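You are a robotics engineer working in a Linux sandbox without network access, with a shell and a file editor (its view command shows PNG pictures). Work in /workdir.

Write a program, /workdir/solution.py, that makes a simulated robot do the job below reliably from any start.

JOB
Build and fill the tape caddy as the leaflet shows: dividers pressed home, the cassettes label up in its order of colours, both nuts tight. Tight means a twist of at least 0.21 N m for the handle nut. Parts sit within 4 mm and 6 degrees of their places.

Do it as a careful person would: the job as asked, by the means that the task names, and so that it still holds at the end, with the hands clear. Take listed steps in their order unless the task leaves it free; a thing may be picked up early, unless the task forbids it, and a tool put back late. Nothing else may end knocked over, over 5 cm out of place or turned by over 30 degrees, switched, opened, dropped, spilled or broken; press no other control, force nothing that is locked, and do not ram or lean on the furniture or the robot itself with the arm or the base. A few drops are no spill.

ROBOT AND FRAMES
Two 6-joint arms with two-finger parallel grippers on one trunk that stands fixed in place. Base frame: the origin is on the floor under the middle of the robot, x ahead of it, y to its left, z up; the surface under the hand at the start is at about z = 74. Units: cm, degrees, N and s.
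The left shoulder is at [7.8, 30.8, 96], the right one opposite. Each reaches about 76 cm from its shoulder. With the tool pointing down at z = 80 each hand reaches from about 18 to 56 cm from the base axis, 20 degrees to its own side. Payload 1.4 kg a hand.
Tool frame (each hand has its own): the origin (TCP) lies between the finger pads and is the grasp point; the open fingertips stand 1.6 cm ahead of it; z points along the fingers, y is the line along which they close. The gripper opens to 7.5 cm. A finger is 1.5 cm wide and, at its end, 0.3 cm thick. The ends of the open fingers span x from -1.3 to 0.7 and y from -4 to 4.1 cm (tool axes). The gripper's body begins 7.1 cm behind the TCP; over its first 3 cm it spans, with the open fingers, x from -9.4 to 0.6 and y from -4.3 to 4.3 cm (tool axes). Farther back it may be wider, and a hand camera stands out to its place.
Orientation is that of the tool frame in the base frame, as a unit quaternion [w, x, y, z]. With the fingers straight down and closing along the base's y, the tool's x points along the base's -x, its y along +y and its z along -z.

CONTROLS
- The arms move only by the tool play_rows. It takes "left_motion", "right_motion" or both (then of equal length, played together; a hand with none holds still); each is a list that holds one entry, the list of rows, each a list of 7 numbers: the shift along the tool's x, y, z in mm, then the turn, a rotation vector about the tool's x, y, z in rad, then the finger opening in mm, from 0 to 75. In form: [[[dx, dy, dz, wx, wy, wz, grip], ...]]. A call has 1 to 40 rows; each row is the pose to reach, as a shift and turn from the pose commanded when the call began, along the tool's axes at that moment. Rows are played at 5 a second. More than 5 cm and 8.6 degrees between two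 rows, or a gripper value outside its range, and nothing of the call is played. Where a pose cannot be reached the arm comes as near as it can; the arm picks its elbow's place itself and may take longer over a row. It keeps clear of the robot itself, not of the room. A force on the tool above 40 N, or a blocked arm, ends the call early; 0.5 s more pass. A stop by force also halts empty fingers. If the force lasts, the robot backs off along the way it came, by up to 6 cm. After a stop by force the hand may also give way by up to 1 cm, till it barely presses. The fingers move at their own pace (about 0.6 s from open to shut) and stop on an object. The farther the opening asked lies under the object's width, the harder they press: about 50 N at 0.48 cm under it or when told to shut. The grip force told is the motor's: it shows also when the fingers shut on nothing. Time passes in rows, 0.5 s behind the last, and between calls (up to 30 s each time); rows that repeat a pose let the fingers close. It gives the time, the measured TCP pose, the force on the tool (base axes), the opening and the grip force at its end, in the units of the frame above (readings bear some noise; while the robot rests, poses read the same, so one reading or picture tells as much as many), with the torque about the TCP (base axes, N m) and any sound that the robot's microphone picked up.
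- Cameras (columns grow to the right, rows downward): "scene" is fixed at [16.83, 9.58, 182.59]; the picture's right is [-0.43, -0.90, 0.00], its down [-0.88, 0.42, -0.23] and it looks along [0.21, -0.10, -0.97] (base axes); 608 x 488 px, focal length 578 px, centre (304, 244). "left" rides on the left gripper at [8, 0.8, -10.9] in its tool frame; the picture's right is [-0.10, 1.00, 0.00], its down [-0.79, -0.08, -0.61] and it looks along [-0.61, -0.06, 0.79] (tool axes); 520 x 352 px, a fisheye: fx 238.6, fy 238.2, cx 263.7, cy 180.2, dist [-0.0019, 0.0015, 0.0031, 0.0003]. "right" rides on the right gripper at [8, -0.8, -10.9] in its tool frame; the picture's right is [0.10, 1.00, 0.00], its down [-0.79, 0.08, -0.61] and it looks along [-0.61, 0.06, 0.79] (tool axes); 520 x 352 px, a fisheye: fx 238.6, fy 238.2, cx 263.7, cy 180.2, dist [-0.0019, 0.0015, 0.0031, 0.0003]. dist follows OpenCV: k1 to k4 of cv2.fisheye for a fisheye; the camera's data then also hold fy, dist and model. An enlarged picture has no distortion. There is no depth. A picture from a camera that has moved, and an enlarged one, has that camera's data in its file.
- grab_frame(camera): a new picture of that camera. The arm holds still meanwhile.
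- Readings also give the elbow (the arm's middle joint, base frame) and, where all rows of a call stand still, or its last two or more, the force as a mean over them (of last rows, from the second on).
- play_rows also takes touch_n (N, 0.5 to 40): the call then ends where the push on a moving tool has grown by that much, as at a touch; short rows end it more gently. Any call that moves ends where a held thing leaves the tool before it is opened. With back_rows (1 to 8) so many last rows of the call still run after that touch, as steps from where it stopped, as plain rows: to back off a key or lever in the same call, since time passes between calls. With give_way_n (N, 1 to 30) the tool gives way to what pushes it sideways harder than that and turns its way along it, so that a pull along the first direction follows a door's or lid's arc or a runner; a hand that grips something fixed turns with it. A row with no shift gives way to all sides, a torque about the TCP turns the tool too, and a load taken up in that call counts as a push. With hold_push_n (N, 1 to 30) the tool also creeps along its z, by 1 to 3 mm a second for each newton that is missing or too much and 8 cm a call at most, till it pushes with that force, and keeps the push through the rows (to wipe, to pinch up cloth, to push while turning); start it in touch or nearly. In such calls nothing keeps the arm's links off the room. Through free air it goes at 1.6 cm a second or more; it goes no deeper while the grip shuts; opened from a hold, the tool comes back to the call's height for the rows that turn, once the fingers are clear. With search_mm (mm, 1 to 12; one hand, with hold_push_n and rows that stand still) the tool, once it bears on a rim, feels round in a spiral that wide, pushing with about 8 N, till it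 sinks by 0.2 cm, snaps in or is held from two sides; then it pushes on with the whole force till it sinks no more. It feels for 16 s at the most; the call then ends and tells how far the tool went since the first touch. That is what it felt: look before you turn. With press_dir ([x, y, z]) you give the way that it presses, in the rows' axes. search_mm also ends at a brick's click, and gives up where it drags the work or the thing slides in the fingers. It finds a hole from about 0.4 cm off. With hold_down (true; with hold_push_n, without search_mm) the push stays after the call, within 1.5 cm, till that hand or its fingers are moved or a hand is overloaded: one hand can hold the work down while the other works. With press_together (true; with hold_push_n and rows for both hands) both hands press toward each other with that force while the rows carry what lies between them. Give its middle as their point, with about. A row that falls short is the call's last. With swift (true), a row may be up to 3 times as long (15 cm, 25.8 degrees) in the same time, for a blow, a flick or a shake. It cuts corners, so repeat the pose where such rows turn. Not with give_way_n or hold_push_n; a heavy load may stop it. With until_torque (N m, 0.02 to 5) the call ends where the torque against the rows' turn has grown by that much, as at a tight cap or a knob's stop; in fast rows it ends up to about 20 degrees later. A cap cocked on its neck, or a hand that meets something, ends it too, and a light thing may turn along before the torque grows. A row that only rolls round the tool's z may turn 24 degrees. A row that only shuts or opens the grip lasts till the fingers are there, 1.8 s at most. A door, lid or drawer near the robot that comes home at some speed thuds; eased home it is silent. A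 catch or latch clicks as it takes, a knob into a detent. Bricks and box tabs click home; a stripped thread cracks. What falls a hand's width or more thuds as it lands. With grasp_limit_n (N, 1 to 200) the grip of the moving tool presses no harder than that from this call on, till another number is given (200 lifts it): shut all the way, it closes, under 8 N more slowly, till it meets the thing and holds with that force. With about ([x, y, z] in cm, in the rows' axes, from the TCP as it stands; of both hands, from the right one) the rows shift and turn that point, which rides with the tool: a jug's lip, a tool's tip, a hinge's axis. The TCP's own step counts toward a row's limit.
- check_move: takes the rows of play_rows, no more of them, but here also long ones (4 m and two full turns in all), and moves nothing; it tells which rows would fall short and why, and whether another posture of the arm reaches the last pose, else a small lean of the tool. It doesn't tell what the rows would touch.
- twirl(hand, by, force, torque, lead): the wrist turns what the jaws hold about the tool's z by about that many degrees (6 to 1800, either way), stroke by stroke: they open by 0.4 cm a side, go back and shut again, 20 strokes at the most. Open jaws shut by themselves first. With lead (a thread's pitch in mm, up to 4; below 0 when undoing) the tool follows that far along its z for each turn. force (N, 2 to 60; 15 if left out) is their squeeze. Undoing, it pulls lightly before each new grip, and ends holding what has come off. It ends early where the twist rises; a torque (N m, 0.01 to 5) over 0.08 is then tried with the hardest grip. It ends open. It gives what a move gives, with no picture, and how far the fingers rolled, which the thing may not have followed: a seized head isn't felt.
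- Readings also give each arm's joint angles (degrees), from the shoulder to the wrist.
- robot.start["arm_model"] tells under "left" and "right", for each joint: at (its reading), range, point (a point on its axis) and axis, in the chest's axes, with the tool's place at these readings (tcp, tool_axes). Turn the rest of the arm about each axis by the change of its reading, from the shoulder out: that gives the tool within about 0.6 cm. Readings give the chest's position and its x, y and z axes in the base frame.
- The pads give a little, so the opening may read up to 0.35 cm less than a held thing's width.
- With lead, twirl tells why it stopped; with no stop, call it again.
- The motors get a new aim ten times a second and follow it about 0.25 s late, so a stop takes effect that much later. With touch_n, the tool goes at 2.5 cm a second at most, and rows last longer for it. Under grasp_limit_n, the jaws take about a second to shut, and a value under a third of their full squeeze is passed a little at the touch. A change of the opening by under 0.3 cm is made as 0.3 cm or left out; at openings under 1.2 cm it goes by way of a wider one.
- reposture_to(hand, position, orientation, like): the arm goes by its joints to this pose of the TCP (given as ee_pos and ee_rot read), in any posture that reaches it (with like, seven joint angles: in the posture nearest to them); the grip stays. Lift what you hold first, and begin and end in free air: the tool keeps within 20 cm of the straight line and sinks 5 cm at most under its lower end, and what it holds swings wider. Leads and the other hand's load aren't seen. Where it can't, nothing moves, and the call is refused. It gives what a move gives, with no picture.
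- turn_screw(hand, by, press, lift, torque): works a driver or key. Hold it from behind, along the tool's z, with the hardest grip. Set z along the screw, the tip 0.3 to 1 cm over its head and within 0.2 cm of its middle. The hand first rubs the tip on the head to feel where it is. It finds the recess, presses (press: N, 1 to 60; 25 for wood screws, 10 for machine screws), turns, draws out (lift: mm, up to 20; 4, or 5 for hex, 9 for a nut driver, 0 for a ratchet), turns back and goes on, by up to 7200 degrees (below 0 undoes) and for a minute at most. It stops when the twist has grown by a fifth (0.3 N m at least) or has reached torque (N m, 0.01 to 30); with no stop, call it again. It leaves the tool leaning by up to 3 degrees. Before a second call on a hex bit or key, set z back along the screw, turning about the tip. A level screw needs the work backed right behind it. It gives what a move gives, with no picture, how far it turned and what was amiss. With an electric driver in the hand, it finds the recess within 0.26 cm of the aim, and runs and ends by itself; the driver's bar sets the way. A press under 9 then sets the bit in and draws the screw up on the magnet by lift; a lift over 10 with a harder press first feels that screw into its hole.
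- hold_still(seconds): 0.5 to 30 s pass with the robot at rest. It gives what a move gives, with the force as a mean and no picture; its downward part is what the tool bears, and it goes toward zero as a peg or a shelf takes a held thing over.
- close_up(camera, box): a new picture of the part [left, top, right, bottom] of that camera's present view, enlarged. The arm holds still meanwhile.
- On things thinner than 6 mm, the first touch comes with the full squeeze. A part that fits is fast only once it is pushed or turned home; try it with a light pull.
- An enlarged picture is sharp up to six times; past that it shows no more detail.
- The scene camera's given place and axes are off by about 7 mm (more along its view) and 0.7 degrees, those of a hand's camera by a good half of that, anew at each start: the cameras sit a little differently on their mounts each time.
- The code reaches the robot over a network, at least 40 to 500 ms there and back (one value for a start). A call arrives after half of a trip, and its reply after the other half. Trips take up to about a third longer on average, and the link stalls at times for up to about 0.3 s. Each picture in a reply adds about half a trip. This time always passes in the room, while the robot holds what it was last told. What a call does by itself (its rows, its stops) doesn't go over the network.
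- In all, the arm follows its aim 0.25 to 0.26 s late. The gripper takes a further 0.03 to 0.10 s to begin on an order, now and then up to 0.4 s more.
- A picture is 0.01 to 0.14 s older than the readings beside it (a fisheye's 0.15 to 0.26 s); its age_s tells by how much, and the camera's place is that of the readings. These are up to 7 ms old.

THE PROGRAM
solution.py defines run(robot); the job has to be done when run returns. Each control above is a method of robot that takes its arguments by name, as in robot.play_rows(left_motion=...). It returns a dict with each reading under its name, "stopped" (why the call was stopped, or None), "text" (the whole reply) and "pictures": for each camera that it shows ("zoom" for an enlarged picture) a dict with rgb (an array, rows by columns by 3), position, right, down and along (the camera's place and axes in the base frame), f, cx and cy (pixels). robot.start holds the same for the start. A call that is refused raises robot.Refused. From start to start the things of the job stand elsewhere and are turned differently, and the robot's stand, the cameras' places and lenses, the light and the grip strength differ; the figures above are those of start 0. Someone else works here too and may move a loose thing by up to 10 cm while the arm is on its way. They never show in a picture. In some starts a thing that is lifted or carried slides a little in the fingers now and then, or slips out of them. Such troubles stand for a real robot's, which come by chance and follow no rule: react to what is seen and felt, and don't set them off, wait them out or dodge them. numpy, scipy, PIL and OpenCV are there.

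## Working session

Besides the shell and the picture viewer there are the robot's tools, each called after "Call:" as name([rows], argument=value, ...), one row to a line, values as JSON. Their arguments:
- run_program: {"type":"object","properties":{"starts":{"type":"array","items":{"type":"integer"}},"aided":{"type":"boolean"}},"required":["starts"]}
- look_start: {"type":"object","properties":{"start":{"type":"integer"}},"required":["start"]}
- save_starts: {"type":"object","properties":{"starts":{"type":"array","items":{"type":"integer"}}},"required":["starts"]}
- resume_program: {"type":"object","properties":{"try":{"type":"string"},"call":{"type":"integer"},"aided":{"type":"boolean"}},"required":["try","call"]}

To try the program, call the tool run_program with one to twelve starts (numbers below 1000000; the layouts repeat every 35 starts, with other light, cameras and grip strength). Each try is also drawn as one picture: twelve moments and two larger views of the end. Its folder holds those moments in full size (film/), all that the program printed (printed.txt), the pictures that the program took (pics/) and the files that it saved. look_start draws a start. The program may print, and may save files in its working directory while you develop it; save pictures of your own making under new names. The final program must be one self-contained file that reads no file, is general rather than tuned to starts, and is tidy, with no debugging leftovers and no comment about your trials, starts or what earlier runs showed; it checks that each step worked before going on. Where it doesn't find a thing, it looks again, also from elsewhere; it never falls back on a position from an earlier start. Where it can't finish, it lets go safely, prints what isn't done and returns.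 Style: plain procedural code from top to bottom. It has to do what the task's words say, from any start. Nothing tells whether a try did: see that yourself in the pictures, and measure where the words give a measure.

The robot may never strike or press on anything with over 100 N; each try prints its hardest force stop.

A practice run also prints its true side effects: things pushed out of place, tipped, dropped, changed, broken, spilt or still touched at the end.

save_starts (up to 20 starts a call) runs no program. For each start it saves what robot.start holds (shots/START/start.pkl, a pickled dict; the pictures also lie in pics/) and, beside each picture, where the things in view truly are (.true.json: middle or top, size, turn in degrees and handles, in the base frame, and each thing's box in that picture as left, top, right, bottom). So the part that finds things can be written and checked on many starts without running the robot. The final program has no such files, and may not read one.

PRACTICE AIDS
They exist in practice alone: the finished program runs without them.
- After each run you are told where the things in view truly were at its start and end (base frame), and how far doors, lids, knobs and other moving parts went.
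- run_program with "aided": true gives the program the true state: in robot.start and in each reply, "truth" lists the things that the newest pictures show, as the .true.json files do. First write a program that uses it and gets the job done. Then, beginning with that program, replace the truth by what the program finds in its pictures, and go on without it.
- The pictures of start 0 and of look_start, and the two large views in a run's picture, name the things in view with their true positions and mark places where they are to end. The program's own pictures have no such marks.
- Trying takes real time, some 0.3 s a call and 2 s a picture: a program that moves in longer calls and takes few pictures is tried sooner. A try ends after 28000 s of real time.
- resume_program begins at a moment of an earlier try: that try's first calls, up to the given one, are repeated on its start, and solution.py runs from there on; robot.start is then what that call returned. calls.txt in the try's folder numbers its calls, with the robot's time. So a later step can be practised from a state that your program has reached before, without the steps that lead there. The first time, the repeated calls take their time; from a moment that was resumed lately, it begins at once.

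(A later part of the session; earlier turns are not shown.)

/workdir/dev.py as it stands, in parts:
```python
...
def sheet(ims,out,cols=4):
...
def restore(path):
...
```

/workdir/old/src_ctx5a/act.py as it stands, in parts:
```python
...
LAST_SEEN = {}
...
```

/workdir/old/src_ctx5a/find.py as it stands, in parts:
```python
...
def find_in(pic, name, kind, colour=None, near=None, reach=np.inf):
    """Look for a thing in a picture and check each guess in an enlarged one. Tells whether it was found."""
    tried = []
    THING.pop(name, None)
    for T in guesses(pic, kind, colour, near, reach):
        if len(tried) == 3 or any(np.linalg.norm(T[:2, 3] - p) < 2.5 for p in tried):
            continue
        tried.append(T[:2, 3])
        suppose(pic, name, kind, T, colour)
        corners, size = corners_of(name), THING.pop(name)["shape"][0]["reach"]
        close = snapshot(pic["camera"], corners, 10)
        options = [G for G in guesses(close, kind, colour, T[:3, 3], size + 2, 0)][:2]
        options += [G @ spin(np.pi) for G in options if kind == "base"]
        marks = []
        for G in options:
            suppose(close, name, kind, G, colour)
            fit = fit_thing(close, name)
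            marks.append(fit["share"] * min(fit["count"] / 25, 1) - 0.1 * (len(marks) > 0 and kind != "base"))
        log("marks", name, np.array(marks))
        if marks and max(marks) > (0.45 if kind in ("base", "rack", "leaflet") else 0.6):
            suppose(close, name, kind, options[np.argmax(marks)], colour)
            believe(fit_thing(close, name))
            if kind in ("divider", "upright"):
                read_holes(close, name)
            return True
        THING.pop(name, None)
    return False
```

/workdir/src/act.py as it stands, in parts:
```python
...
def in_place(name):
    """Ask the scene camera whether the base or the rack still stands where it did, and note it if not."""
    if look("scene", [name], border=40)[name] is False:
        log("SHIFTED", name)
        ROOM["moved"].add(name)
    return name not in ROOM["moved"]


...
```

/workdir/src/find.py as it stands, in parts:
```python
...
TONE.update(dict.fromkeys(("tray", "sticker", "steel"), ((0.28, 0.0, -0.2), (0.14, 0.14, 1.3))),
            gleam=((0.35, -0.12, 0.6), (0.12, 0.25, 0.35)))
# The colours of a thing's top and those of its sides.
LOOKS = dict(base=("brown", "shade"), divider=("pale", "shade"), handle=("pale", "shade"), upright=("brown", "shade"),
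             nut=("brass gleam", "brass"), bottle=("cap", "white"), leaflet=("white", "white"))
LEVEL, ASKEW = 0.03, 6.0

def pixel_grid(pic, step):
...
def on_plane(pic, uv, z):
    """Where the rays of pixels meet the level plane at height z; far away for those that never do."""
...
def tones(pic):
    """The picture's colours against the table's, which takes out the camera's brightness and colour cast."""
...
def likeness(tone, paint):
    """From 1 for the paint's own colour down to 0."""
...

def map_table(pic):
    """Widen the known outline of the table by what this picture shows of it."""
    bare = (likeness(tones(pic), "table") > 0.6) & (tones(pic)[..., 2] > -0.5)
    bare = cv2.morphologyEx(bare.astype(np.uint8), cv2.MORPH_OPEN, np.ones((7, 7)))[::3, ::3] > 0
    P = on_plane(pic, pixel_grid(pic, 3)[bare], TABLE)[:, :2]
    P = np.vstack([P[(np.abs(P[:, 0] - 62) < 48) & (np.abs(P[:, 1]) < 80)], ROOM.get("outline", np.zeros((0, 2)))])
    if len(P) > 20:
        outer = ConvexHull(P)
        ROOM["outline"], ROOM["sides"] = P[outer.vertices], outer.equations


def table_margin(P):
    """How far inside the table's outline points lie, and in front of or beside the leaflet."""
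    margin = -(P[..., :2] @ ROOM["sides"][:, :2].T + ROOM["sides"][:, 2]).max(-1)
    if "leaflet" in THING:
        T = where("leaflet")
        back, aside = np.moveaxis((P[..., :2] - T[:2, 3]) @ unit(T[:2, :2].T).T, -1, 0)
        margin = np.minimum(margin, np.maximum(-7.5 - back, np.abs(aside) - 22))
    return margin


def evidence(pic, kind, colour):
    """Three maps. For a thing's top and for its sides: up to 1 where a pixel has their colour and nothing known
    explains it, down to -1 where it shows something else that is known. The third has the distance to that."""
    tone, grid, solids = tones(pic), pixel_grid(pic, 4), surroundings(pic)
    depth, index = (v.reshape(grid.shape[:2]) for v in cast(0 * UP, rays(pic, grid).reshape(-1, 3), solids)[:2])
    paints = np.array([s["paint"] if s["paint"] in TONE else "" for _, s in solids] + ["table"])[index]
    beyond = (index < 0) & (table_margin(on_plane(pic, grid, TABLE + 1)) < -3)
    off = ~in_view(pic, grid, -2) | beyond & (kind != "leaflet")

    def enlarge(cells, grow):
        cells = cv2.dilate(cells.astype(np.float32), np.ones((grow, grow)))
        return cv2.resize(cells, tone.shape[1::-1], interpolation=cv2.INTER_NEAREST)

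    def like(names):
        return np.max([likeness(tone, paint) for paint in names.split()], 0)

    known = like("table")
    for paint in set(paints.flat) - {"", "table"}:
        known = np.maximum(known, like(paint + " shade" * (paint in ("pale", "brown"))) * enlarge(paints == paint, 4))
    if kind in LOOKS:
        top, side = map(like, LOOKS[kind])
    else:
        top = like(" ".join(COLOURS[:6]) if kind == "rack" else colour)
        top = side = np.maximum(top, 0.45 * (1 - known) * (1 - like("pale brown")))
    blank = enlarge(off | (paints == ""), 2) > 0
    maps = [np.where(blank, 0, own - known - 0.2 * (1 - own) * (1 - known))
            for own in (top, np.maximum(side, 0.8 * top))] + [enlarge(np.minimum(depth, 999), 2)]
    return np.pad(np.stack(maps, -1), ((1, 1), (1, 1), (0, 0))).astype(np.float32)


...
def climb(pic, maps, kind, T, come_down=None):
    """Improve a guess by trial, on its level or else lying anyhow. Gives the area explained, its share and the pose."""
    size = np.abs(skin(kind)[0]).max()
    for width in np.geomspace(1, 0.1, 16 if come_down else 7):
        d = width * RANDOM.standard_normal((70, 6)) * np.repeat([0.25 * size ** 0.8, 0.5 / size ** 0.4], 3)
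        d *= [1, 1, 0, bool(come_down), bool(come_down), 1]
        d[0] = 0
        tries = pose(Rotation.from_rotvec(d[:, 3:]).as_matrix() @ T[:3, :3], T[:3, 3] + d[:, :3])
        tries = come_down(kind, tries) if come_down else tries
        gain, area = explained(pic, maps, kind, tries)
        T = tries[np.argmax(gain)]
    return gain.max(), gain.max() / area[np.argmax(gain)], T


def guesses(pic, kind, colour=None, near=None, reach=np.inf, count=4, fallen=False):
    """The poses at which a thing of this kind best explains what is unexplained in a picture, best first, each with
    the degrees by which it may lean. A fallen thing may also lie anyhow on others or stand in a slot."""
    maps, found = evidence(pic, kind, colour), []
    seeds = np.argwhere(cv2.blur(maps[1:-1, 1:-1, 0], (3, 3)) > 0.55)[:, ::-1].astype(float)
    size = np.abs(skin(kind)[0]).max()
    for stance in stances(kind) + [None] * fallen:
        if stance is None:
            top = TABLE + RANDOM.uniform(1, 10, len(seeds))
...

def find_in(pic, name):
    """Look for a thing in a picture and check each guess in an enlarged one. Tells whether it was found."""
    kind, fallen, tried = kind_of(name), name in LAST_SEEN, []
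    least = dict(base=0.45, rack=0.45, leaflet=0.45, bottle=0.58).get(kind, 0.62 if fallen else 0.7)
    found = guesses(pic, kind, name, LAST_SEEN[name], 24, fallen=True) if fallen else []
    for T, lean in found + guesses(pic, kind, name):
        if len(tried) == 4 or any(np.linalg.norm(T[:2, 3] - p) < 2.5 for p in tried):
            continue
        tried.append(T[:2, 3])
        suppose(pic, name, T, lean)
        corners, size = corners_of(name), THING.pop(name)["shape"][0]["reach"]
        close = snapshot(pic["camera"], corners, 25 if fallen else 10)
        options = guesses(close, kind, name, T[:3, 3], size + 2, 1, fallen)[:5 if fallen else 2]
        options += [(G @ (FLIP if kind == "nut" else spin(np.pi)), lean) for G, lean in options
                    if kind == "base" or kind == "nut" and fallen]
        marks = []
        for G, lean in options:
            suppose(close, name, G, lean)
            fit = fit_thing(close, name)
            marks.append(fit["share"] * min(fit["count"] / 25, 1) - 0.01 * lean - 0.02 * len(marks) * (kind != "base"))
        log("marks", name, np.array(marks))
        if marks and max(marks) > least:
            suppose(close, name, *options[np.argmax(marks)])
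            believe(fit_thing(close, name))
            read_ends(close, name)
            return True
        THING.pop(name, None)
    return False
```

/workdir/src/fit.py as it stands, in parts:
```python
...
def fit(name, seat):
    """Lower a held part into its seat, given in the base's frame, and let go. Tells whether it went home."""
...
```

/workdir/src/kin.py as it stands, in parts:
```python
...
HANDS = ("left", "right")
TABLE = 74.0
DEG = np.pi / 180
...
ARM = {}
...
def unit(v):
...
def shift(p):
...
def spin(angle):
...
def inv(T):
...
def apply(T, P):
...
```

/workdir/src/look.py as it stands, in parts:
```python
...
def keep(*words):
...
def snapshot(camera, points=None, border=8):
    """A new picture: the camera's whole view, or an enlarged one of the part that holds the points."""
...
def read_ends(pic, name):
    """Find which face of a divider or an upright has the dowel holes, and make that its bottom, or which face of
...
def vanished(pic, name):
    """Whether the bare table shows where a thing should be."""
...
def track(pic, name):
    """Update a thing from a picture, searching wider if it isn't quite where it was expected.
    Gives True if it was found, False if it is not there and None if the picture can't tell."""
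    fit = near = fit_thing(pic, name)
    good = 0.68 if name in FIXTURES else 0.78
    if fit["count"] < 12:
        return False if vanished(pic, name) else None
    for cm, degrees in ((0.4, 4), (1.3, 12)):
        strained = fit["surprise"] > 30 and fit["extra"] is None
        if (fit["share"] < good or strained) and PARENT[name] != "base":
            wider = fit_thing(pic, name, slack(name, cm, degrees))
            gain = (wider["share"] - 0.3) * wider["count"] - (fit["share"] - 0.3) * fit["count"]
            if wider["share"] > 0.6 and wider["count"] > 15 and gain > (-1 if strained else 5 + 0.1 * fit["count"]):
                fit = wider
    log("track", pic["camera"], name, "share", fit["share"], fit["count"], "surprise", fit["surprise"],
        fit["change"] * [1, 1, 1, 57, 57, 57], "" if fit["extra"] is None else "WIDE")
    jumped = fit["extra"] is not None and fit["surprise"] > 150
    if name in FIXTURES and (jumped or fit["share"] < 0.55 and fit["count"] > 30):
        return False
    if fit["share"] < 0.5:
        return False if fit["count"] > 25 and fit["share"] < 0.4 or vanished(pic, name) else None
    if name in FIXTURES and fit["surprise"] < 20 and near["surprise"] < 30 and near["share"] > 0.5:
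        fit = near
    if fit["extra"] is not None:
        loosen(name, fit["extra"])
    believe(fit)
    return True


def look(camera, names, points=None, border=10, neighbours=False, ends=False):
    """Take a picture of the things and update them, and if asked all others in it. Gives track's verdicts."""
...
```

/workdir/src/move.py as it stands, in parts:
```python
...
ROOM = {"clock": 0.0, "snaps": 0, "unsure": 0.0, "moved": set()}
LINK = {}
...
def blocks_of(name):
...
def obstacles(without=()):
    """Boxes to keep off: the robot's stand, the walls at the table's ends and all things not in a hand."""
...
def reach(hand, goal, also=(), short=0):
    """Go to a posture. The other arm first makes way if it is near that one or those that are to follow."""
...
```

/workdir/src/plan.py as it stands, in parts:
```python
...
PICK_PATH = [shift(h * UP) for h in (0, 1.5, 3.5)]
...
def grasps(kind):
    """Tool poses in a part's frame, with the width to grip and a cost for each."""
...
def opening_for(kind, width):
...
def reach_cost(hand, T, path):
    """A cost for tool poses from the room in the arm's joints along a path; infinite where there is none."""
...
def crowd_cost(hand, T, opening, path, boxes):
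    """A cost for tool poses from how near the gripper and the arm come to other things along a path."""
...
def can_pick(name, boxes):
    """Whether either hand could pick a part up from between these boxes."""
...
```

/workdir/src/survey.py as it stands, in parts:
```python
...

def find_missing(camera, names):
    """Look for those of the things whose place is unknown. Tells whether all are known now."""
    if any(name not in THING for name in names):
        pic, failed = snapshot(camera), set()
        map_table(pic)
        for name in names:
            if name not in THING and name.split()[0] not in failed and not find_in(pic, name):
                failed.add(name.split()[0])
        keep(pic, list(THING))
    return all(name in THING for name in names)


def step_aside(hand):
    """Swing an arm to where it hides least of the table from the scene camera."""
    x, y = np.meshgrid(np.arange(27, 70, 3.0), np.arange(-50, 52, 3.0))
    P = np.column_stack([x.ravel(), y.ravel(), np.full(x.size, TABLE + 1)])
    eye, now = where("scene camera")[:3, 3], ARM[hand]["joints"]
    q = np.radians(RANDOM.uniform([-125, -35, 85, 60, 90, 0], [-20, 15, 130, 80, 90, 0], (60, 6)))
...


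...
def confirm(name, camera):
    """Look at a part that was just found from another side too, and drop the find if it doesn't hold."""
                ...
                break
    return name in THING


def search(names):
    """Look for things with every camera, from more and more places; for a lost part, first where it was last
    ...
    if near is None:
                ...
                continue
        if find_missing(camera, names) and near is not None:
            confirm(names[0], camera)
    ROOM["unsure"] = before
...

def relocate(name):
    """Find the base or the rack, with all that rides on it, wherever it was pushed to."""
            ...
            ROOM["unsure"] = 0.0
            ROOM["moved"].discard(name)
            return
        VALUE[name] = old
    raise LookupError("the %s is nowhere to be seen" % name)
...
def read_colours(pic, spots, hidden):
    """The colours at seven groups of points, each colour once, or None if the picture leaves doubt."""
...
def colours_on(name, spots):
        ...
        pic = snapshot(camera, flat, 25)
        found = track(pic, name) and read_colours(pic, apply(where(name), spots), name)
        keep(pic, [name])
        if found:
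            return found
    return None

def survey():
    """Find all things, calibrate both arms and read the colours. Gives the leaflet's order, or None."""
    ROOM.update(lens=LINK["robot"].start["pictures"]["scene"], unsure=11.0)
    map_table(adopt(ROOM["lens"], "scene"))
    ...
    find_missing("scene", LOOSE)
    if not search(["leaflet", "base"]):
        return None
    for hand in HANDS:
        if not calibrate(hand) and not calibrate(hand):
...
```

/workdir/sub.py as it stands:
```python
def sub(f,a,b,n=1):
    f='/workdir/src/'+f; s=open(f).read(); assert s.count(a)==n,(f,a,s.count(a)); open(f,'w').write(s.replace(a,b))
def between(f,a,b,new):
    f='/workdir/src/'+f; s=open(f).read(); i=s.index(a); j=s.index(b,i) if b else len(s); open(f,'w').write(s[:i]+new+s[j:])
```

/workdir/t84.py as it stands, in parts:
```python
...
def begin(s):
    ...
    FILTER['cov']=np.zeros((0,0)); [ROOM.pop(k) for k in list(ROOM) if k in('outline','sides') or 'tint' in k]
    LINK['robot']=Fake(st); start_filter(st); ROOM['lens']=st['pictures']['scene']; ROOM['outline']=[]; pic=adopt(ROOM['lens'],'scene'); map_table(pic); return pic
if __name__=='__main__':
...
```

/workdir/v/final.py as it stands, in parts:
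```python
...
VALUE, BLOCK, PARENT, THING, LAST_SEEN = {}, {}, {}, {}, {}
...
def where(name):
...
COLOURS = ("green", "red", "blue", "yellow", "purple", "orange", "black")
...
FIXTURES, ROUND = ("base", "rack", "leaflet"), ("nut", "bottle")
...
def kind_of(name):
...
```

```bash
cd /workdir && export OMP_NUM_THREADS=1 OPENBLAS_NUM_THREADS=1; cat > e.py <<'E'
from sub import *
sub('find.py','''            gleam=((0.35, -0.12, 0.6), (0.12, 0.25, 0.35)))''','''            gleam=((0.35, -0.12, 0.6), (0.12, 0.25, 0.35)), bleached=((0.29, -0.19, 0.32), (0.11, 0.1, 0.22)))''')
between('find.py','LOOKS = dict(','LEVEL, ASKEW','''LOOKS = dict(base=("brown", "shade"), divider=("pale bleached", "shade"), handle=("pale bleached", "shade"),
             upright=("brown", "shade"), nut=("brass gleam", "brass"), bottle=("cap", "white"),
             leaflet=("white", "white"), rack=(" ".join(COLOURS[:6]), "tray"))
''')
between('find.py','def map_table','def evidence','''def map_table(pic):
    """Widen the known outline of the table by what a picture shows of it. Tells whether it shows any."""
    bare = (likeness(tones(pic), "table") > 0.6) & (tones(pic)[..., 2] > -0.5)
    bare = cv2.morphologyEx(bare.astype(np.uint8), cv2.MORPH_OPEN, np.ones((7, 7)))[::3, ::3] > 0
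    P = on_plane(pic, pixel_grid(pic, 3)[bare], TABLE)[:, :2]
    P = P[(np.abs(P[:, 0] - 62) < 48) & (np.abs(P[:, 1]) < 80)]
    if len(P) > 100:
        outer = ConvexHull(np.vstack([P, *ROOM["outline"]]))
        ROOM["outline"], ROOM["sides"] = outer.points[outer.vertices], outer.equations
    return len(P) > 100


def table_margin(P):
    """How far points lie inside the table's outline, in front of or beside the leaflet and within reach."""
    margin = -(P[..., :2] @ ROOM["sides"][:, :2].T + ROOM["sides"][:, 2]).max(-1)
    if "leaflet" in THING:
        T = where("leaflet")
        back, aside = np.moveaxis((P[..., :2] - T[:2, 3]) @ unit(T[:2, :2].T).T, -1, 0)
        away = np.min([np.linalg.norm((P - ARM[hand]["foot"])[..., :2], axis=-1) for hand in HANDS], 0)
        margin = np.min([margin, np.maximum(-7.5 - back, np.abs(aside) - 22), 80 - away], 0)
    return margin


''')
sub('find.py','''    explains it, down to -1 where it shows something else that is known. The third has the distance to that."""''','''    explains it, down to -1 where it shows something else that is known. The third has the distance to that.
    With the colour None, any colour will do."""''')
between('find.py','''    if kind in LOOKS:
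        top, side = map''','    blank = ','''    top, side = map(like, LOOKS.get(kind, [colour or "sticker"] * 2))
    motley = dict(rack=0.8, cassette=0.45).get(kind, 0) * (1 - like("pale bleached brown")) if colour else 0.7
    top = np.maximum(top, motley * (1 - known))
''')
sub('find.py','for own in (top, np.maximum(side, 0.8 * top))]','for own in (top, np.maximum(side, 0.85 * top))]')
sub('find.py','def guesses(pic, kind, colour=None, near','def guesses(pic, kind, colour, near')
sub('find.py','16 if come_down else 7)','16 if come_down else 10)')
sub('find.py','''def find_in(pic, name):
    """Look for a thing in a picture and check each guess in an enlarged one. Tells whether it was found."""
    kind, fallen, tried = kind_of(name), name in LAST_SEEN, []''','''def find_in(pic, name, by_shape=False):
    """Look for a thing in a picture and check each guess in an enlarged one. Tells whether it was found."""
    kind, colour, fallen, tried = kind_of(name), None if by_shape else name, name in LAST_SEEN, []''')
sub('find.py','guesses(pic, kind, name, LAST_SEEN','guesses(pic, kind, colour, LAST_SEEN')
sub('find.py','guesses(pic, kind, name):','guesses(pic, kind, colour):')
sub('find.py','guesses(close, kind, name,','guesses(close, kind, colour,')
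sub('find.py','''                    if kind == "base" or kind == "nut" and fallen]
''','''                    if kind == "base" or kind == "nut" and fallen]
        options += [(G @ shift([x, 0, 0]), lean) for G, lean in options if kind == "rack" for x in (-1.5, 1.5, -3, 3)]
''')
sub('find.py','''            marks.append(fit["share"] * min(fit["count"] / 25, 1) - 0.01 * lean - 0.02 * len(marks) * (kind != "base"))''',
'''            rank = 0 if kind in FIXTURES else len(marks)
            marks.append(fit["share"] * min(fit["count"] / 25, 1) - 0.01 * lean - 0.02 * rank)''')
between('survey.py','def find_missing','def step_aside','''def find_missing(camera, names, by_shape=False):
    """Look for those of the things whose place is unknown."""
    if any(name not in THING for name in names):
        pic, failed = snapshot(camera), set()
        for name in names if map_table(pic) else []:
            if name not in THING and name.split()[0] not in failed and not find_in(pic, name, by_shape):
                failed.add(name.split()[0])
        keep(pic, list(THING))


''')
sub('survey.py','''        if find_missing(camera, names) and near is not None:
            confirm(names[0], camera)''','''        missing, by_shape = [name for name in names if name not in THING], k > 4 and k % 3 != 1
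        find_missing(camera, missing, by_shape)
        for name in missing:
            if name in THING and (by_shape or near is not None):
                confirm(name, camera)''')
sub('survey.py','''        found = track(pic, name) and read_colours(pic, apply(where(name), spots), name)
        keep(pic, [name])
        if found:
            return found
''','''        verdict = track(pic, name)
        found = verdict and read_colours(pic, apply(where(name), spots), name)
        keep(pic, [name])
        if found:
            return found
        if verdict is False:
            with suppress(LookupError):
                relocate(name)
''')
sub('survey.py','''    ROOM.update(lens=LINK["robot"].start["pictures"]["scene"], unsure=11.0)''','''    ROOM.update(lens=LINK["robot"].start["pictures"]["scene"], unsure=11.0, outline=[])''')
sub('survey.py','''    if not search(["leaflet", "base"]):
        return None
''','''    outline = ROOM["outline"]
    if not search(["leaflet", "base"]):
        return None
    ROOM["outline"] = outline  # What the hand cameras added before their calibration is too rough to keep.
''')
sub('survey.py','''            ROOM["moved"].discard(name)
''','''            ROOM["moved"].discard(name)
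            THING[name]["in sight"] = camera == "scene"
''')
sub('survey.py','''                break
    return name in THING
''','''                break
''')
sub('find.py','''            read_ends(close, name)
''','''            read_ends(close, name)
            THING[name]["in sight"] = pic["camera"] == "scene"
''')
sub('look.py','''    if name in FIXTURES and (jumped or fit["share"] < 0.55 and fit["count"] > 30):
        return False
    if fit["share"] < 0.5:
        return False if fit["count"] > 25 and fit["share"] < 0.4 or vanished(pic, name) else None
''','''    plain = fit["count"] > 27 and (pic["camera"] in HANDS or THING[name].get("in sight"))
    if name in FIXTURES and (jumped or plain and fit["share"] < 0.55):
        return False
    if fit["share"] < 0.5:
        return False if plain and fit["share"] < 0.4 or vanished(pic, name) else None
    if pic["camera"] == "scene":
        THING[name]["in sight"] = True
''')
sub('act.py','''    if look("scene", [name], border=40)[name] is False:
''','''    if look("scene", [name], border=40)[name] is False or not THING[name].get("in sight"):
''')
E
python e.py; grep -n "FIXTURES =" src/*.py
(K="rack divider handle" python t87.py $(seq 35 44) $(seq 46 54) > v/a.txt &  K="rack divider handle" python t87.py $(seq 70 89) > v/b.txt; wait); cat v/a.txt v/b.txt
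```

```text
35 div 2 min 0.79 | han 0:0.89
36 div 2 min 0.84 | han 0:0.86
37 rac 0:0.65 | div 4 min 0.65 | han 0:0.97
38 rac 0:0.77 | div 4 min 0.82
39 rac 0:0.70 | div 4 min 0.82
40 div 3 min 0.84 | han 0:0.95
41 div 4 min 0.84
42 div 4 min 0.74
43 div 2 min 0.88
44 div 1 min 0.91
46 rac 0:0.73 | div 3 min 0.86 | han 0:0.92
47 rac 0:0.72 | div 3 min 0.83 | han 0:0.91
48 div 3:0.81,0:0.95,4:0.79,MISS
49 div 4 min 0.91
50 rac 0:0.73 | div 2 min 0.79
51 rac 0:0.73 | div 2 min 0.87
52 rac 0:0.71 | div 4 min 0.77
53 rac 0:0.67 | div 1 min 0.89 | han 0:0.92
54 rac 0:0.67 | div 4 min 0.77
70 div 3 min 0.84
71 rac 0:0.74 | div 4 min 0.87
72 rac 0:0.70 | div 2 min 0.83
73 div 4 min 0.86
74 rac 0:0.75 | div 3 min 0.82
75 div 4 min 0.78
76 div 3 min 0.67 | han 0:0.81
77 rac 0:0.71 | div MISS,3:0.89,15:0.71
78 div 2 min 0.90
79 NO LEAFLET | div 1 min 0.81 | han 0:0.89
80 rac 0:0.70 | div 2 min 0.85
81 rac 0:0.62 | div 2 min 0.87
82 div 4 min 0.71
83 div 3 min 0.78
84 
85 rac 0:0.75 | div 2 min 0.84 | han 0:0.90
86 rac 0:0.71 | div 2 min 0.90 | han 0:0.86
87 div 4 min 0.91
88 div 3 min 0.63
89 div 1 min 0.71 | han 0:0.97
```

```bash
cd /workdir && grep -n "FIXTURES" src/parts.py src/state.py src/kin.py | head -3; sed -n '1,400p' runs/031_start36/log.txt | grep -nE "SHUT|ASIDE|COST|workable|HOOK|DRAG|nut 2|NO ROUTE|checkpoint" | head -40 | cut -c1-170; ls runs/031_start36/*.pkl; cat t81.py; cat src/move.py | sed -n 1,140p
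```

```text
src/parts.py:11:FIXTURES, ROUND = ("base", "rack", "leaflet"), ("nut", "bottle")
49:[19 5s 9] marks nut 2 [0.94 0.31]
70:[48 78s 12] checkpoint 
71:[48 78s 12] SHUT IN nut 2
72:[48 78s 13] COST 3.61
73:[48 78s 13] ASIDE PLAN nut 2 [('right', 2.9, [37.5, 7.5, 74.8])]
84:[51 82s 13] track right nut 2 share 0.958 24 surprise 36.6 [ 0.3  -0.82  0.12 -0.07 -0.15 -0.04] WIDE
86:[53 85s 14] track right nut 2 share 0.854 48 surprise 9.27 [ 0.16 -0.4   0.08 -0.08 -0.22 -0.12] 
87:[53 85s 14] not workable
98:[54 85s 15] COST 4.08
99:[54 85s 15] ASIDE PLAN nut 2 [('right', 2.9, [37.5, 9.0, 74.8])]
107:[57 89s 15] track right nut 2 share 0.926 27 surprise 0.877 [-0.09 -0.07 -0.06 -0.02  0.03  0.01] 
108:[59 92s 16] nut sides nut 2 [0.86 0.31]
109:[59 92s 16] track right nut 2 share 0.862 58 surprise 27 [-0.34 -0.23  0.24  0.02 -0.33 -0.01] WIDE
110:[59 92s 16] not workable
120:[60 92s 17] COST inf
121:[60 92s 17] ASIDE PLAN nut 2 []
131:[61 92s 18] COST inf
132:[61 92s 18] ASIDE PLAN nut 2 []
142:[62 92s 18] HOOK nut 2 [-2.   -0.65  0.  ] None
162:[65 100s 21] COST 7.53
170:[67 108s 21] track scene nut 2 share 1 22 surprise 74.1 [ 0.45  0.9  -0.18 -0.01  0.    0.  ] WIDE
198:[84 130s 22] track scene nut 2 share 1 22 surprise 0.148 [ 0.07 -0.05 -0.2  -0.01  0.    0.01] 
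219:[97 144s 23] track scene nut 2 share 1 22 surprise 0.139 [ 0.07 -0.05 -0.2  -0.    0.    0.01] 
221:[97 144s 24] COST 5.01
234:[102 160s 24] track scene nut 2 share 1 22 surprise 0.144 [ 0.08 -0.05 -0.2  -0.    0.    0.01] 
258:[115 177s 25] track scene nut 2 share 1 22 surprise 0.143 [ 0.08 -0.05 -0.2  -0.    0.    0.01] 
277:[125 188s 26] track scene nut 2 share 1 22 surprise 0.143 [ 0.08 -0.05 -0.2  -0.   -0.    0.01] 
279:[125 188s 26] COST 2.44
291:[127 194s 26] track scene nut 2 share 1 22 surprise 0.141 [ 0.08 -0.05 -0.2  -0.    0.    0.01] 
320:[139 210s 27] track scene nut 2 share 1 22 surprise 0.14 [ 0.08 -0.05 -0.2  -0.    0.    0.01] 
351:[168 249s 29] checkpoint 
358:[169 249s 29] track scene nut 2 share 1 22 surprise 0.159 [ 0.08 -0.05 -0.21 -0.01  0.01  0.01] 
367:[171 254s 31] COST 7.55
378:[173 258s 31] track scene nut 2 share 1 22 surprise 0.139 [ 0.07 -0.05 -0.2  -0.   -0.    0.01] 
runs/031_start36/rec.pkl
runs/031_start36/state0048.pkl
runs/031_start36/state0168.pkl
runs/031_start36/state0287.pkl
runs/031_start36/state0380.pkl
runs/031_start36/state0451.pkl
runs/031_start36/state0524.pkl
runs/031_start36/state0605.pkl
runs/031_start36/state0659.pkl
runs/031_start36/state0721.pkl
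runs/031_start36/state0789.pkl
runs/031_start36/state0861.pkl
runs/031_start36/state0939.pkl
runs/031_start36/state1021.pkl
runs/031_start36/state1088.pkl
runs/031_start36/state1147.pkl
runs/031_start36/state1257.pkl
runs/031_start36/state1310.pkl
runs/031_start36/state1585.pkl
runs/031_start36/state1586.pkl
runs/031_start36/state1587.pkl
runs/031_start36/state1588.pkl
runs/031_start36/state1589.pkl
exec(open('t43.py').read().split("ims=[]")[0])
load(2); ims=[top(2)]
draw_base(); ims.append(top(2)); print(OUT)
for n in loose_parts(): print(n,where(n)[:3,3].round(1),can_pick(n,obstacles([n])))
sheet(ims,'v/a.png',2)


# ---------------------------------------------------------------- moving without touching

ROOM = {"clock": 0.0, "snaps": 0, "unsure": 0.0, "moved": set()}
LINK = {}


def other(hand):
    return HANDS[hand == "left"]


def blocks_of(name):
    return [(where(name) @ T, half) for T, half in THING[name]["blocks"]]


def obstacles(without=()):
    """Boxes to keep off: the robot's stand, the walls at the table's ends and all things not in a hand."""
    ends = min(ROOM["outline"][:, 1].min(), -55), max(ROOM["outline"][:, 1].max(), 58)
    boxes = [(shift([4, 0, 85]), np.array([13.0, 50.0, 8.0]))]
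    boxes += [(shift([6, y, 96]), np.full(3, 9.0)) for y in (-30, 30)]
    boxes += [(shift([40, y + 21 * np.sign(y), 100]), np.array([70.0, 20.0, 70.0])) for y in ends]
    if "leaflet" not in THING:
        boxes.append((shift([80, 0, TABLE]), np.array([20.0, 50.0, 28.0])))
    return boxes + [b for name in THING if name not in without and PARENT[name] not in HANDS for b in blocks_of(name)]


def place_balls(T, balls):
    points = balls[:, :3] @ np.swapaxes(T[..., :3, :3], -1, -2) + T[..., None, :3, 3]
    return np.concatenate([points, np.broadcast_to(balls[:, 3:], points.shape[:-1] + (1,))], -1)


def box_gap(points, T, half):
    d = np.abs((points - T[:3, 3]) @ T[:3, :3]) - half
    return np.linalg.norm(np.maximum(d, 0), axis=-1) + np.minimum(d.max(-1), 0)


def clearance(balls, boxes, limit=3.0):
    """The least distance, up to limit, from balls (..., n, 4) to the table and the boxes."""
    flat = balls.reshape(-1, 4)
    x, y, low, wide = flat[:, 0], flat[:, 1], flat[:, 2] - flat[:, 3] - limit, flat[:, 3] + limit
    gap = np.minimum(low + limit - TABLE, limit)
    if len(flat):
        left, right = (flat[:, :2] - wide[:, None]).min(0), (flat[:, :2] + wide[:, None]).max(0)
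        for T, half in boxes:
            reach, c = np.abs(T[:3, :3]) @ half, T[:3, 3]
            if (c[:2] + reach[:2] > left).all() and (c[:2] - reach[:2] < right).all():
                near = np.flatnonzero((low < c[2] + reach[2]) & (np.abs(y - c[1]) < reach[1] + wide))
                near = near[np.abs(x[near] - c[0]) < reach[0] + wide[near]]
                gap[near] = np.minimum(gap[near], box_gap(flat[near, :3], T, half) - flat[near, 3])
    return gap.reshape(balls.shape[:-1]).min(-1)


def tool_at(hand, q):
    return foot_error(hand) @ forward(hand, q + VALUE[hand + " zero"])[0]


def carried_balls(hand):
    balls = hand_balls(hand, round(max(ARM[hand]["gap"], ARM[hand]["grip"] / 10), 1))
    held = ARM[hand]["held"]
    return balls if held is None else np.vstack([balls, place_balls(VALUE[held], part_balls(THING[held]["kind"]))])


def bulk(hand, q):
    """A whole arm as a few big balls, to keep the two arms apart."""
    side = 0.85 if hand == "left" else -0.85
    tool = [(0, 0, 0, 3.0), (-2, 3, -4, 4.0), (-2, -3, -4, 4.0), (-7, 3, -7, 4.0), (-7, -3, -7, 4.0),
            (-4.4, 0, -12, 4.5), (3, side, -12, 2.5), (8.6, side, -11.8, 2.5)]
    held = ARM[hand]["held"]
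    if held is not None:
        tool += [(*p[:3], 1.0) for p in place_balls(VALUE[held], part_balls(THING[held]["kind"]))[::5]]
    return np.concatenate([place_balls(tool_at(hand, q), np.array(tool)), arm_balls(hand, q)], -2)


def arms_gap(mine, theirs):
    d = np.linalg.norm(mine[..., :, None, :3] - theirs[:, :3], axis=-1) - mine[..., :, None, 3] - theirs[:, 3]
    return d.min((-1, -2))


def posture_gaps(hand, q, boxes):
    """Three clearances of an arm with what it carries: from the boxes, from the other arm, and from the space in
    which a thing could stand while its place is unknown."""
    balls = np.concatenate([place_balls(tool_at(hand, q), carried_balls(hand)), arm_balls(hand, q)[..., :-3, :]], -2)
    theirs = bulk(other(hand), np.array([ARM[other(hand)]["joints"], *ARM[other(hand)]["claims"]])).reshape(-1, 4)
    unsure = [(shift([60, 0, TABLE]), np.array([40.0, 80.0, ROOM["unsure"]]))] if ROOM["unsure"] else []
    return np.stack([clearance(balls, boxes), arms_gap(bulk(hand, q), theirs) - 2.5, clearance(balls, unsure)], -1)


def posture_gap(hand, q, boxes):
    return posture_gaps(hand, q, boxes).min(-1)


def travel(a, b):
    """About how far the gripper moves between two postures, in cm."""
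    return np.linalg.norm((b - a) * [50, 50, 38, 25, 22, 12], axis=-1)


def between(a, b, step):
    n = int(travel(a, b) / step) + 1
    return a + np.outer(np.arange(1, n + 1) / n, b - a)


def higher(hand, q, height):
    """A posture higher up, its tool leaning further if the wrist's range asks for it."""
    T = tool_at(hand, q)
    out = unit((T[:3, 3] - ARM[hand]["foot"]) * [1, 1, 0])
    for lean in np.arange(0, 50, 8) * DEG:
        found, room = solve(hand, pose(rot(lean * np.cross(out, UP)) @ T[:3, :3], T[:3, 3] + height * UP))
        if room > 1:
            return found
    return q + np.array([0, -height / 50, 0, 0, 0, 0])


def roomier(hand, q, boxes):
    """A posture near q from which the way up is freer."""
    steps = np.vstack([0 * UP, RANDOM.normal([0, 0, 0.5], 1.3, (40, 3))])
    near, room = solve(hand, shift(steps) @ tool_at(hand, q))
    gaps = posture_gap(hand, q + np.multiply.outer([0.15, 0.3, 0.5, 0.75, 1], near - q), boxes)
    usable = (room > 0.5) & (gaps.min(0) > gaps[0, 0] - 0.03)
    overhead = posture_gap(hand, solve(hand, up(np.array([[2.0], [5.0], [9.0]])) @ tool_at(hand, near))[0], boxes)
    worth = np.minimum(gaps[-1], overhead.min(0)) - 0.05 * np.linalg.norm(steps, axis=1)
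    return near[np.argmax(np.where(usable, worth, -99))]


def awkward(hand, q):
    """Whether postures are near to where the arm flips: the wrist over the arm's foot, or the elbow straight."""
    heading = np.stack([np.cos(q[..., 0]), ARM[hand]["side"] * np.sin(q[..., 0])], -1)
    out = (arm_balls(hand, q)[..., 0, :2] - ARM[hand]["foot"][:2]) * heading
    return (out.sum(-1) < 7) | (q[..., 2] < ARM[hand]["bend"] + 3 * DEG)


def find_route(hand, goal):
    """Corner postures of a clear way to the goal posture, or None. The margin may shrink near both ends."""
    start, boxes = ARM[hand]["joints"], obstacles()
    ends = posture_gaps(hand, np.array([start, goal]), boxes)[:, None] - 0.15
    low, high = ARM[hand]["range"].T + np.array([[0.05], [-0.05]])

    def clear(corners, margin):
        for step in (6.0, 1.0 if margin > 1 else 0.5):
            q = np.vstack([between(a, b, step) for a, b in zip(corners, corners[1:])])
```

```bash
cd /workdir && export OMP_NUM_THREADS=1 OPENBLAS_NUM_THREADS=1; cat > e.py <<'E'
from sub import *
sub('move.py','''min(ROOM["outline"][:, 1].min(), -55), max(ROOM["outline"][:, 1].max(), 58)''','''ROOM["outline"][:, 1].min(initial=-55), ROOM["outline"][:, 1].max(initial=58)''')
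sub('move.py','''"moved": set()}''','''"moved": set(), "outline": np.zeros((0, 2))}''')
sub('survey.py',', outline=[])',')')
sub('find.py','np.vstack([P, *ROOM["outline"]])','np.vstack([P, ROOM["outline"]])')
E
python e.py; sed -i "s/ROOM\['outline'\]=\[\]/ROOM['outline']=np.zeros((0,2))/" t84.py; cat t43.py | head -30; cat sim.py; cat > t89.py <<'E'
exec(open('t43.py').read().split("ims=[]")[0])
restore('runs/031_start36/state0168.pkl')
print(where('base').round(2), where('nut 2')[:3,3], where('leaflet')[:3,3], apply(inv(where('base')),where('nut 2')[:3,3]),[ARM[h]['foot'] for h in HANDS])
sheet([top(36)],'v/a.png',1)
E
python t89.py
```

```text
__name__='x'; exec(open('sim.py').read())
def top(s,marks=()):
    S=5; im=np.full((80*S,140*S,3),255,np.uint8)
    px=lambda P:np.column_stack([(70-P[:,1])*S,(95-P[:,0])*S]).astype(np.int32)
    cv2.polylines(im,[cv2.convexHull(px(ROOM['outline']))],True,(0,150,0),1)
    for h in HANDS:
        for r in (55,60,65): cv2.circle(im,tuple(int(v) for v in px(ARM[h]['foot'][None])[0]),r*S,(220,220,220),1)
    for n in THING:
        for T,half in THING[n]['blocks'][:1]:
            P=apply(where(n)@T,np.array(np.meshgrid([-1,1],[-1,1],[-1,1])).reshape(3,-1).T*half)
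            cv2.polylines(im,[cv2.convexHull(px(P))],True,(0,0,255) if n in marks else (0,0,0),1)
        if n not in COLOURS: cv2.putText(im,n[0]+n[-1],tuple(int(v) for v in px(where(n)[None,:3,3])[0]),0,0.4,(255,0,0))
    cv2.putText(im,str(s),(5,20),0,0.7,(0,0,0),2); return im
ims=[]
for s,names in ((2,['divider 1','divider 3','handle']),(11,['handle']),(12,[]),(15,['divider 1','divider 5']),(16,['divider 1','divider 4','upright 2','nut 1','bottle']),(19,['upright 1','nut 1','bottle'])):
    load(s); ims.append(top(s,names))
    for n in names:
        kind=THING[n]['kind']; G,w,own=grasps(kind)
        T=np.concatenate([where(n)@spin(a*DEG)@G for a in range(0,360,15 if kind in ROUND else 360)]); w=np.tile(w,len(T)//len(G))
        ok=(np.abs(T[:,2,1])<0.5)&(T[:,2,2]<0.25); T,w=T[ok],w[ok]
        for h in HANDS:
            r=np.isfinite(reach_cost(h,T,PICK_PATH[::2])); 
            if not r.any(): continue
            t=np.isfinite(crowd_cost(h,T[r],opening_for(kind,w[r]),PICK_PATH,[]))
            res={}
            if t.any():
              for o in THING:
                if o!=n:
                    c=np.isfinite(crowd_cost(h,T[r][t],opening_for(kind,w[r][t]),PICK_PATH,[(where(o)@a,b) for a,b in THING[o]['blocks']]))
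                    if c.mean()<0.7: res[o]=int(c.sum())
# offline planner-level run of the job: parts teleport
exec(open('dev.py').read())
def load(s):
    import glob
    room=dict(ROOM); f=sorted(glob.glob(f'runs/0[2-9]?_start{s}/state00??.pkl'),key=lambda f:(-int(f[5:8]),f)); restore(f[0] if f and int(f[0][5:8])>25 else f'v/world{s}.pkl'); ROOM.update(clock=0,snaps=0,unsure=0.0,planned=[],moved=set()); LAST_SEEN.clear()
    for h in HANDS: ARM[h].update(claims=[],force=np.zeros(3),unrest=[1.0],adrift=False,held=None,joints=PARK.copy())
    for n in list(THING):
        T=VALUE[n]; par=PARENT[n]
        if kind_of(n)=='nut': T=up(0.75-where(n)[2,3]+74)@where(n)
        add_thing(n,T,level_cov(T,0.1,1),par); THING[n]['oriented']=1.0
    if 'rack' in THING and any(c in THING for c in COLOURS): THING['rack']['shape']=THING['rack']['shape'][:1]
OUT=[]
def log(*w):
    if VERB: print(*[('%.3g'%x if isinstance(x,float) else x) for x in w])
    if w[0]=='PLAN': OUT.append('%s:%s%.1f'%(w[1][:3]+w[1][-1]*w[1][-1].isdigit(),''.join(s[0][0] for s in w[3]),w[2]))
    if w[0] in('FAILED','SHUT IN'): OUT.append('**%s %s**'%w[:2])
    if w[0]=='ASIDE PLAN': OUT.append('<aside %s %s>'%(w[1],w[2]))
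VERB=os.environ.get('V')
def check_table(): return True
def search(names): return all(n in THING for n in names)
def pick(name,hand,start,G,width):
    VALUE[name]=start; PARENT[name]=None; ARM[hand]['joints']=solve_exactly(hand,start@G); attach(name,hand); VALUE[name]=inv(G); ARM[hand].update(held=name,gap=width); THING[name]['width']=width; return True
def grip(name,hand,G,width,opening): return close_in(name,hand,G,opening)
def close_in(name,hand,G,opening):
    HK[:]=[apply(where(name)@G,1.6*UP)]
    ARM[hand]['joints']=solve_exactly(hand,where(name)@G); T=where(hand); OUT.append('<drag %s %s z=%.1f axis %s y %s>'%(name,hand,T[2,3],T[:3,2].round(2),T[:3,1].round(2))); return True
def follow(hand,poses): HK.append(apply(poses[-2],1.6*UP)); ARM[hand]['joints']=solve_exactly(hand,poses[-1])
def rise(hand,h): ARM[hand]['joints']=PARK.copy()
relax=set_grip=relocate=check_things=lambda *a,**k:True
HK=[]
def forget(name):
    T=where(name); d=(HK[1]-HK[0])*[1,1,0]; d-=0.7*unit(d)
    if name=='handle':
        s=(HK[0]-T[:3,3])@T[:3,0]; n=np.cross(UP,T[:3,0]); v=d@n; VALUE[name]=shift(n*v*60/(60+s*s))@about(T[:3,3],v*s/(60+s*s))@T
    else: VALUE[name]=shift(d)@T
    OUT.append('(%s -> %s)'%(HK[0].round(),where(name)[:2,[0,3]].round(2).tolist()))
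def drop(name,T,parent):
    ARM[PARENT[name]].update(held=None,joints=PARK.copy()); set_block(name,T,variances(0.05,0.3),parent)
def put(name,goal): drop(name,goal,None); return True
def fit(name,seat): drop(name,seat,'base'); return True
def tighten(name,whim):
    b=best_stroke(name,whim); OUT.append('[%s]'%('%s %.0f/%.0f'%(b[0][0],np.degrees(b[2]-b[3]),np.degrees(np.arccos(-b[1][2,2]))) if b else 'NONE')); return bool(b)
def job(order=COLOURS):
    undone=[n for n in DIVIDERS + UPRIGHTS + list(COLOURS) + ["handle"] + NUTS + ["bottle"] if n in THING]
    miss=[n for n in DIVIDERS + UPRIGHTS + list(COLOURS) + ["handle"] + NUTS + ["bottle"] if n not in THING]
    if miss: OUT.append('(missing %s)'%miss)
    for names,seats,height in steps_for(order):
        names=[n for n in names if n in THING]
        if 'handle' in undone: draw_base()
        make_room([n for n in undone if n not in names],height)
        left=do_step(names,seats) if names else []
        undone=[n for n in undone if n in left or n not in names]
        if left: OUT.append('**LEFT %s**'%left)
if __name__=='__main__':
  for s in map(int,sys.argv[1:]):
    load(s); OUT.clear(); t0=time.time(); job()
    print(s,where('base')[:2,3].round(),' '.join(OUT),'t %.0f'%(time.time()-t0),flush=True)
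[[ 0.05  1.    0.   57.26]
 [-1.    0.05  0.   -5.44]
 [-0.   -0.    1.   74.01]
 [ 0.    0.    0.    1.  ]] [68.92  -8.537 74.749] [ 81.178 -19.027  87.446] [ 3.705 11.483  0.748] [array([ 6.01, 30.01, 91.91]), array([  6.01, -29.99,  91.91])]
```

View /workdir/v/a.png

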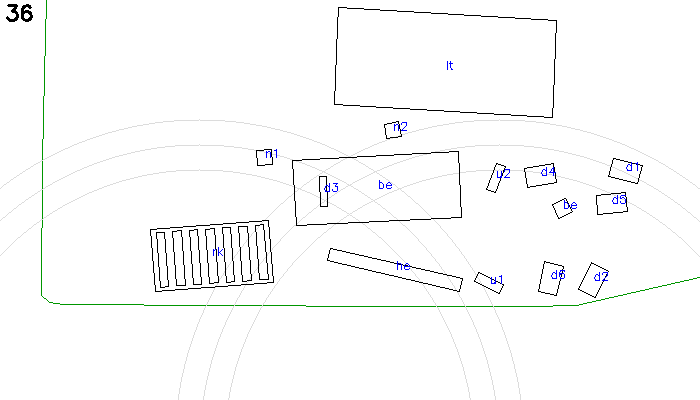

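```bash
cd /workdir && export OMP_NUM_THREADS=1 OPENBLAS_NUM_THREADS=1; cat > t89.py <<'E'
exec(open('t43.py').read().split("ims=[]")[0])
restore('runs/031_start36/state0168.pkl')
n='nut 2'; kind='nut'; G,w0,own=grasps(kind); T0=VALUE[n]; B0=VALUE['base']
for dx,dy,db in ((0,0,0),(0,0,-4),(0,0,-8),(0,-4,0),(0,-8,0),(-2,0,0),(2,0,0),(2,0,-8),(4,0,-8)):
    VALUE[n]=shift([dx,dy,0])@T0; VALUE['base']=shift([db,0,0])@B0
    T=np.concatenate([where(n)@spin(a*DEG)@G for a in range(0,360,15)]); w=np.tile(w0,24)
    ok=(np.abs(T[:,2,1])<0.5)&(T[:,2,2]<0.25); T,w=T[ok],w[ok]
    h='right'; rc=reach_cost(h,T,PICK_PATH[::2]); r=np.isfinite(rc)
    cnt=lambda boxes:int(np.isfinite(crowd_cost(h,T[r],opening_for(kind,w[r]),PICK_PATH,boxes)).sum())
    t=np.isfinite(crowd_cost(h,T[r],opening_for(kind,w[r]),PICK_PATH,[]))
    print(dx,dy,db,'reach',r.sum(),'lean',np.degrees(np.arccos(-T[r][:,2,2])).min(initial=99).round(),'table',t.sum(),'lean',np.degrees(np.arccos(-T[r][t][:,2,2])).round()[[0,-1]] if t.any() else '','base',cnt(blocks_of('base')),'leaflet',cnt(blocks_of('leaflet')),'all',cnt(obstacles([n])),can_pick(n,obstacles([n])))
print(THING['leaflet']['blocks'])
E
python t89.py; grep -n "def hand_balls" -A32 src/parts.py src/shapes.py | cut -d- -f3- | head -60
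```

```text
0 0 0 reach 1380 lean 45.0 table 69 lean [50. 50.] base 1 leaflet 69 all 1 False
0 0 -4 reach 1380 lean 45.0 table 69 lean [50. 50.] base 0 leaflet 69 all 0 False
0 0 -8 reach 1380 lean 45.0 table 69 lean [50. 50.] base 8 leaflet 69 all 8 True
0 -4 0 reach 1578 lean 45.0 table 103 lean [50. 50.] base 5 leaflet 103 all 5 False
0 -8 0 reach 1699 lean 40.0 table 147 lean [50. 50.] base 66 leaflet 147 all 42 True
-2 0 0 reach 1697 lean 40.0 table 142 lean [50. 50.] base 9 leaflet 142 all 9 False
2 0 0 reach 1148 lean 50.0 table 16 lean [50. 50.] base 0 leaflet 16 all 0 False
2 0 -8 reach 1148 lean 50.0 table 16 lean [50. 50.] base 0 leaflet 16 all 0 False
4 0 -8 reach 790 lean 55.0 table 0 lean  base 0 leaflet 0 all 0 False
[(array([[1. , 0. , 0. , 1.5],
       [0. , 1. , 0. , 0. ],
       [0. , 0. , 1. , 0. ],
       [0. , 0. , 0. , 1. ]]), array([ 2.2, 21.8, 15.8]))]
src/parts.py:104:def hand_balls(hand, gap):
    """The gripper as balls (x, y, z, radius) in the tool frame, with more margin far from the fingertips."""
    balls = []
    for z, back, thick in FINGER:
        for x in np.linspace(back, 0.6, int((0.6 - back) / 1.2) + 2):
            balls += [(x, s * (gap / 2 + t), z, np.clip(-0.05 * (z + 1), 0, 0.25)) for s in (-1, 1) for t in (0, thick)]
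    balls += [(x, y, -7.7, 1.35) for x in np.linspace(-8.5, -0.3, 6) for y in np.linspace(-3.4, 3.4, 5)]
    balls += [(-4.4, 0, z, 3.4) for z in (-10.3, -12.3, -14.3)] + [(-8.2, 0, -9.6, 2.0)]
    side = 0.85 if hand == "left" else -0.85
    balls += [(x, side, -12.1, 1.0) for x in np.linspace(-1, 7, 7)] + [(8.6, side, -11.8, 1.75)]
    return np.array(balls)


def arm_balls(hand, q):
    """The wrist, forearm and upper arm as balls, for joint readings of any leading shape."""
    a = ARM[hand]
    q = q + VALUE[hand + " zero"]
    az, pitch = q[..., 0] * a["side"], q[..., 1] + q[..., 2] + q[..., 3]

    def ray(angle):
        return np.stack([np.sin(angle) * np.cos(az), np.sin(angle) * np.sin(az), np.cos(angle)], -1)

    shoulder = [a["foot"][0], a["foot"][1], a["height"]] + a["out"] * ray(az * 0 + np.pi / 2)
    elbow = shoulder + a["upper"] * ray(q[..., 1])
    fourth = elbow + a["fore"] * ray(q[..., 1] + q[..., 2] - a["bend"])
    wrist = fourth + a["drop"] * ray(pitch)
    points = [wrist, wrist + 5.0 * ray(pitch - np.pi / 2)]
    points += [fourth - back * ray(q[..., 1] + q[..., 2]) for back in (0, 6, 12, 18)]
    points += [elbow + (shoulder - elbow) * k for k in (0, 0.33, 0.66, 1.0)]
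    radii = np.array([3.8, 3.8, 4.6, 3.8, 4.0, 5.6, 5.5, 4.0, 4.0, 5.0])
    points = apply(foot_error(hand), np.stack(points, -2))
    return np.concatenate([points, np.broadcast_to(radii[:, None], points.shape[:-1] + (1,))], -1)
```

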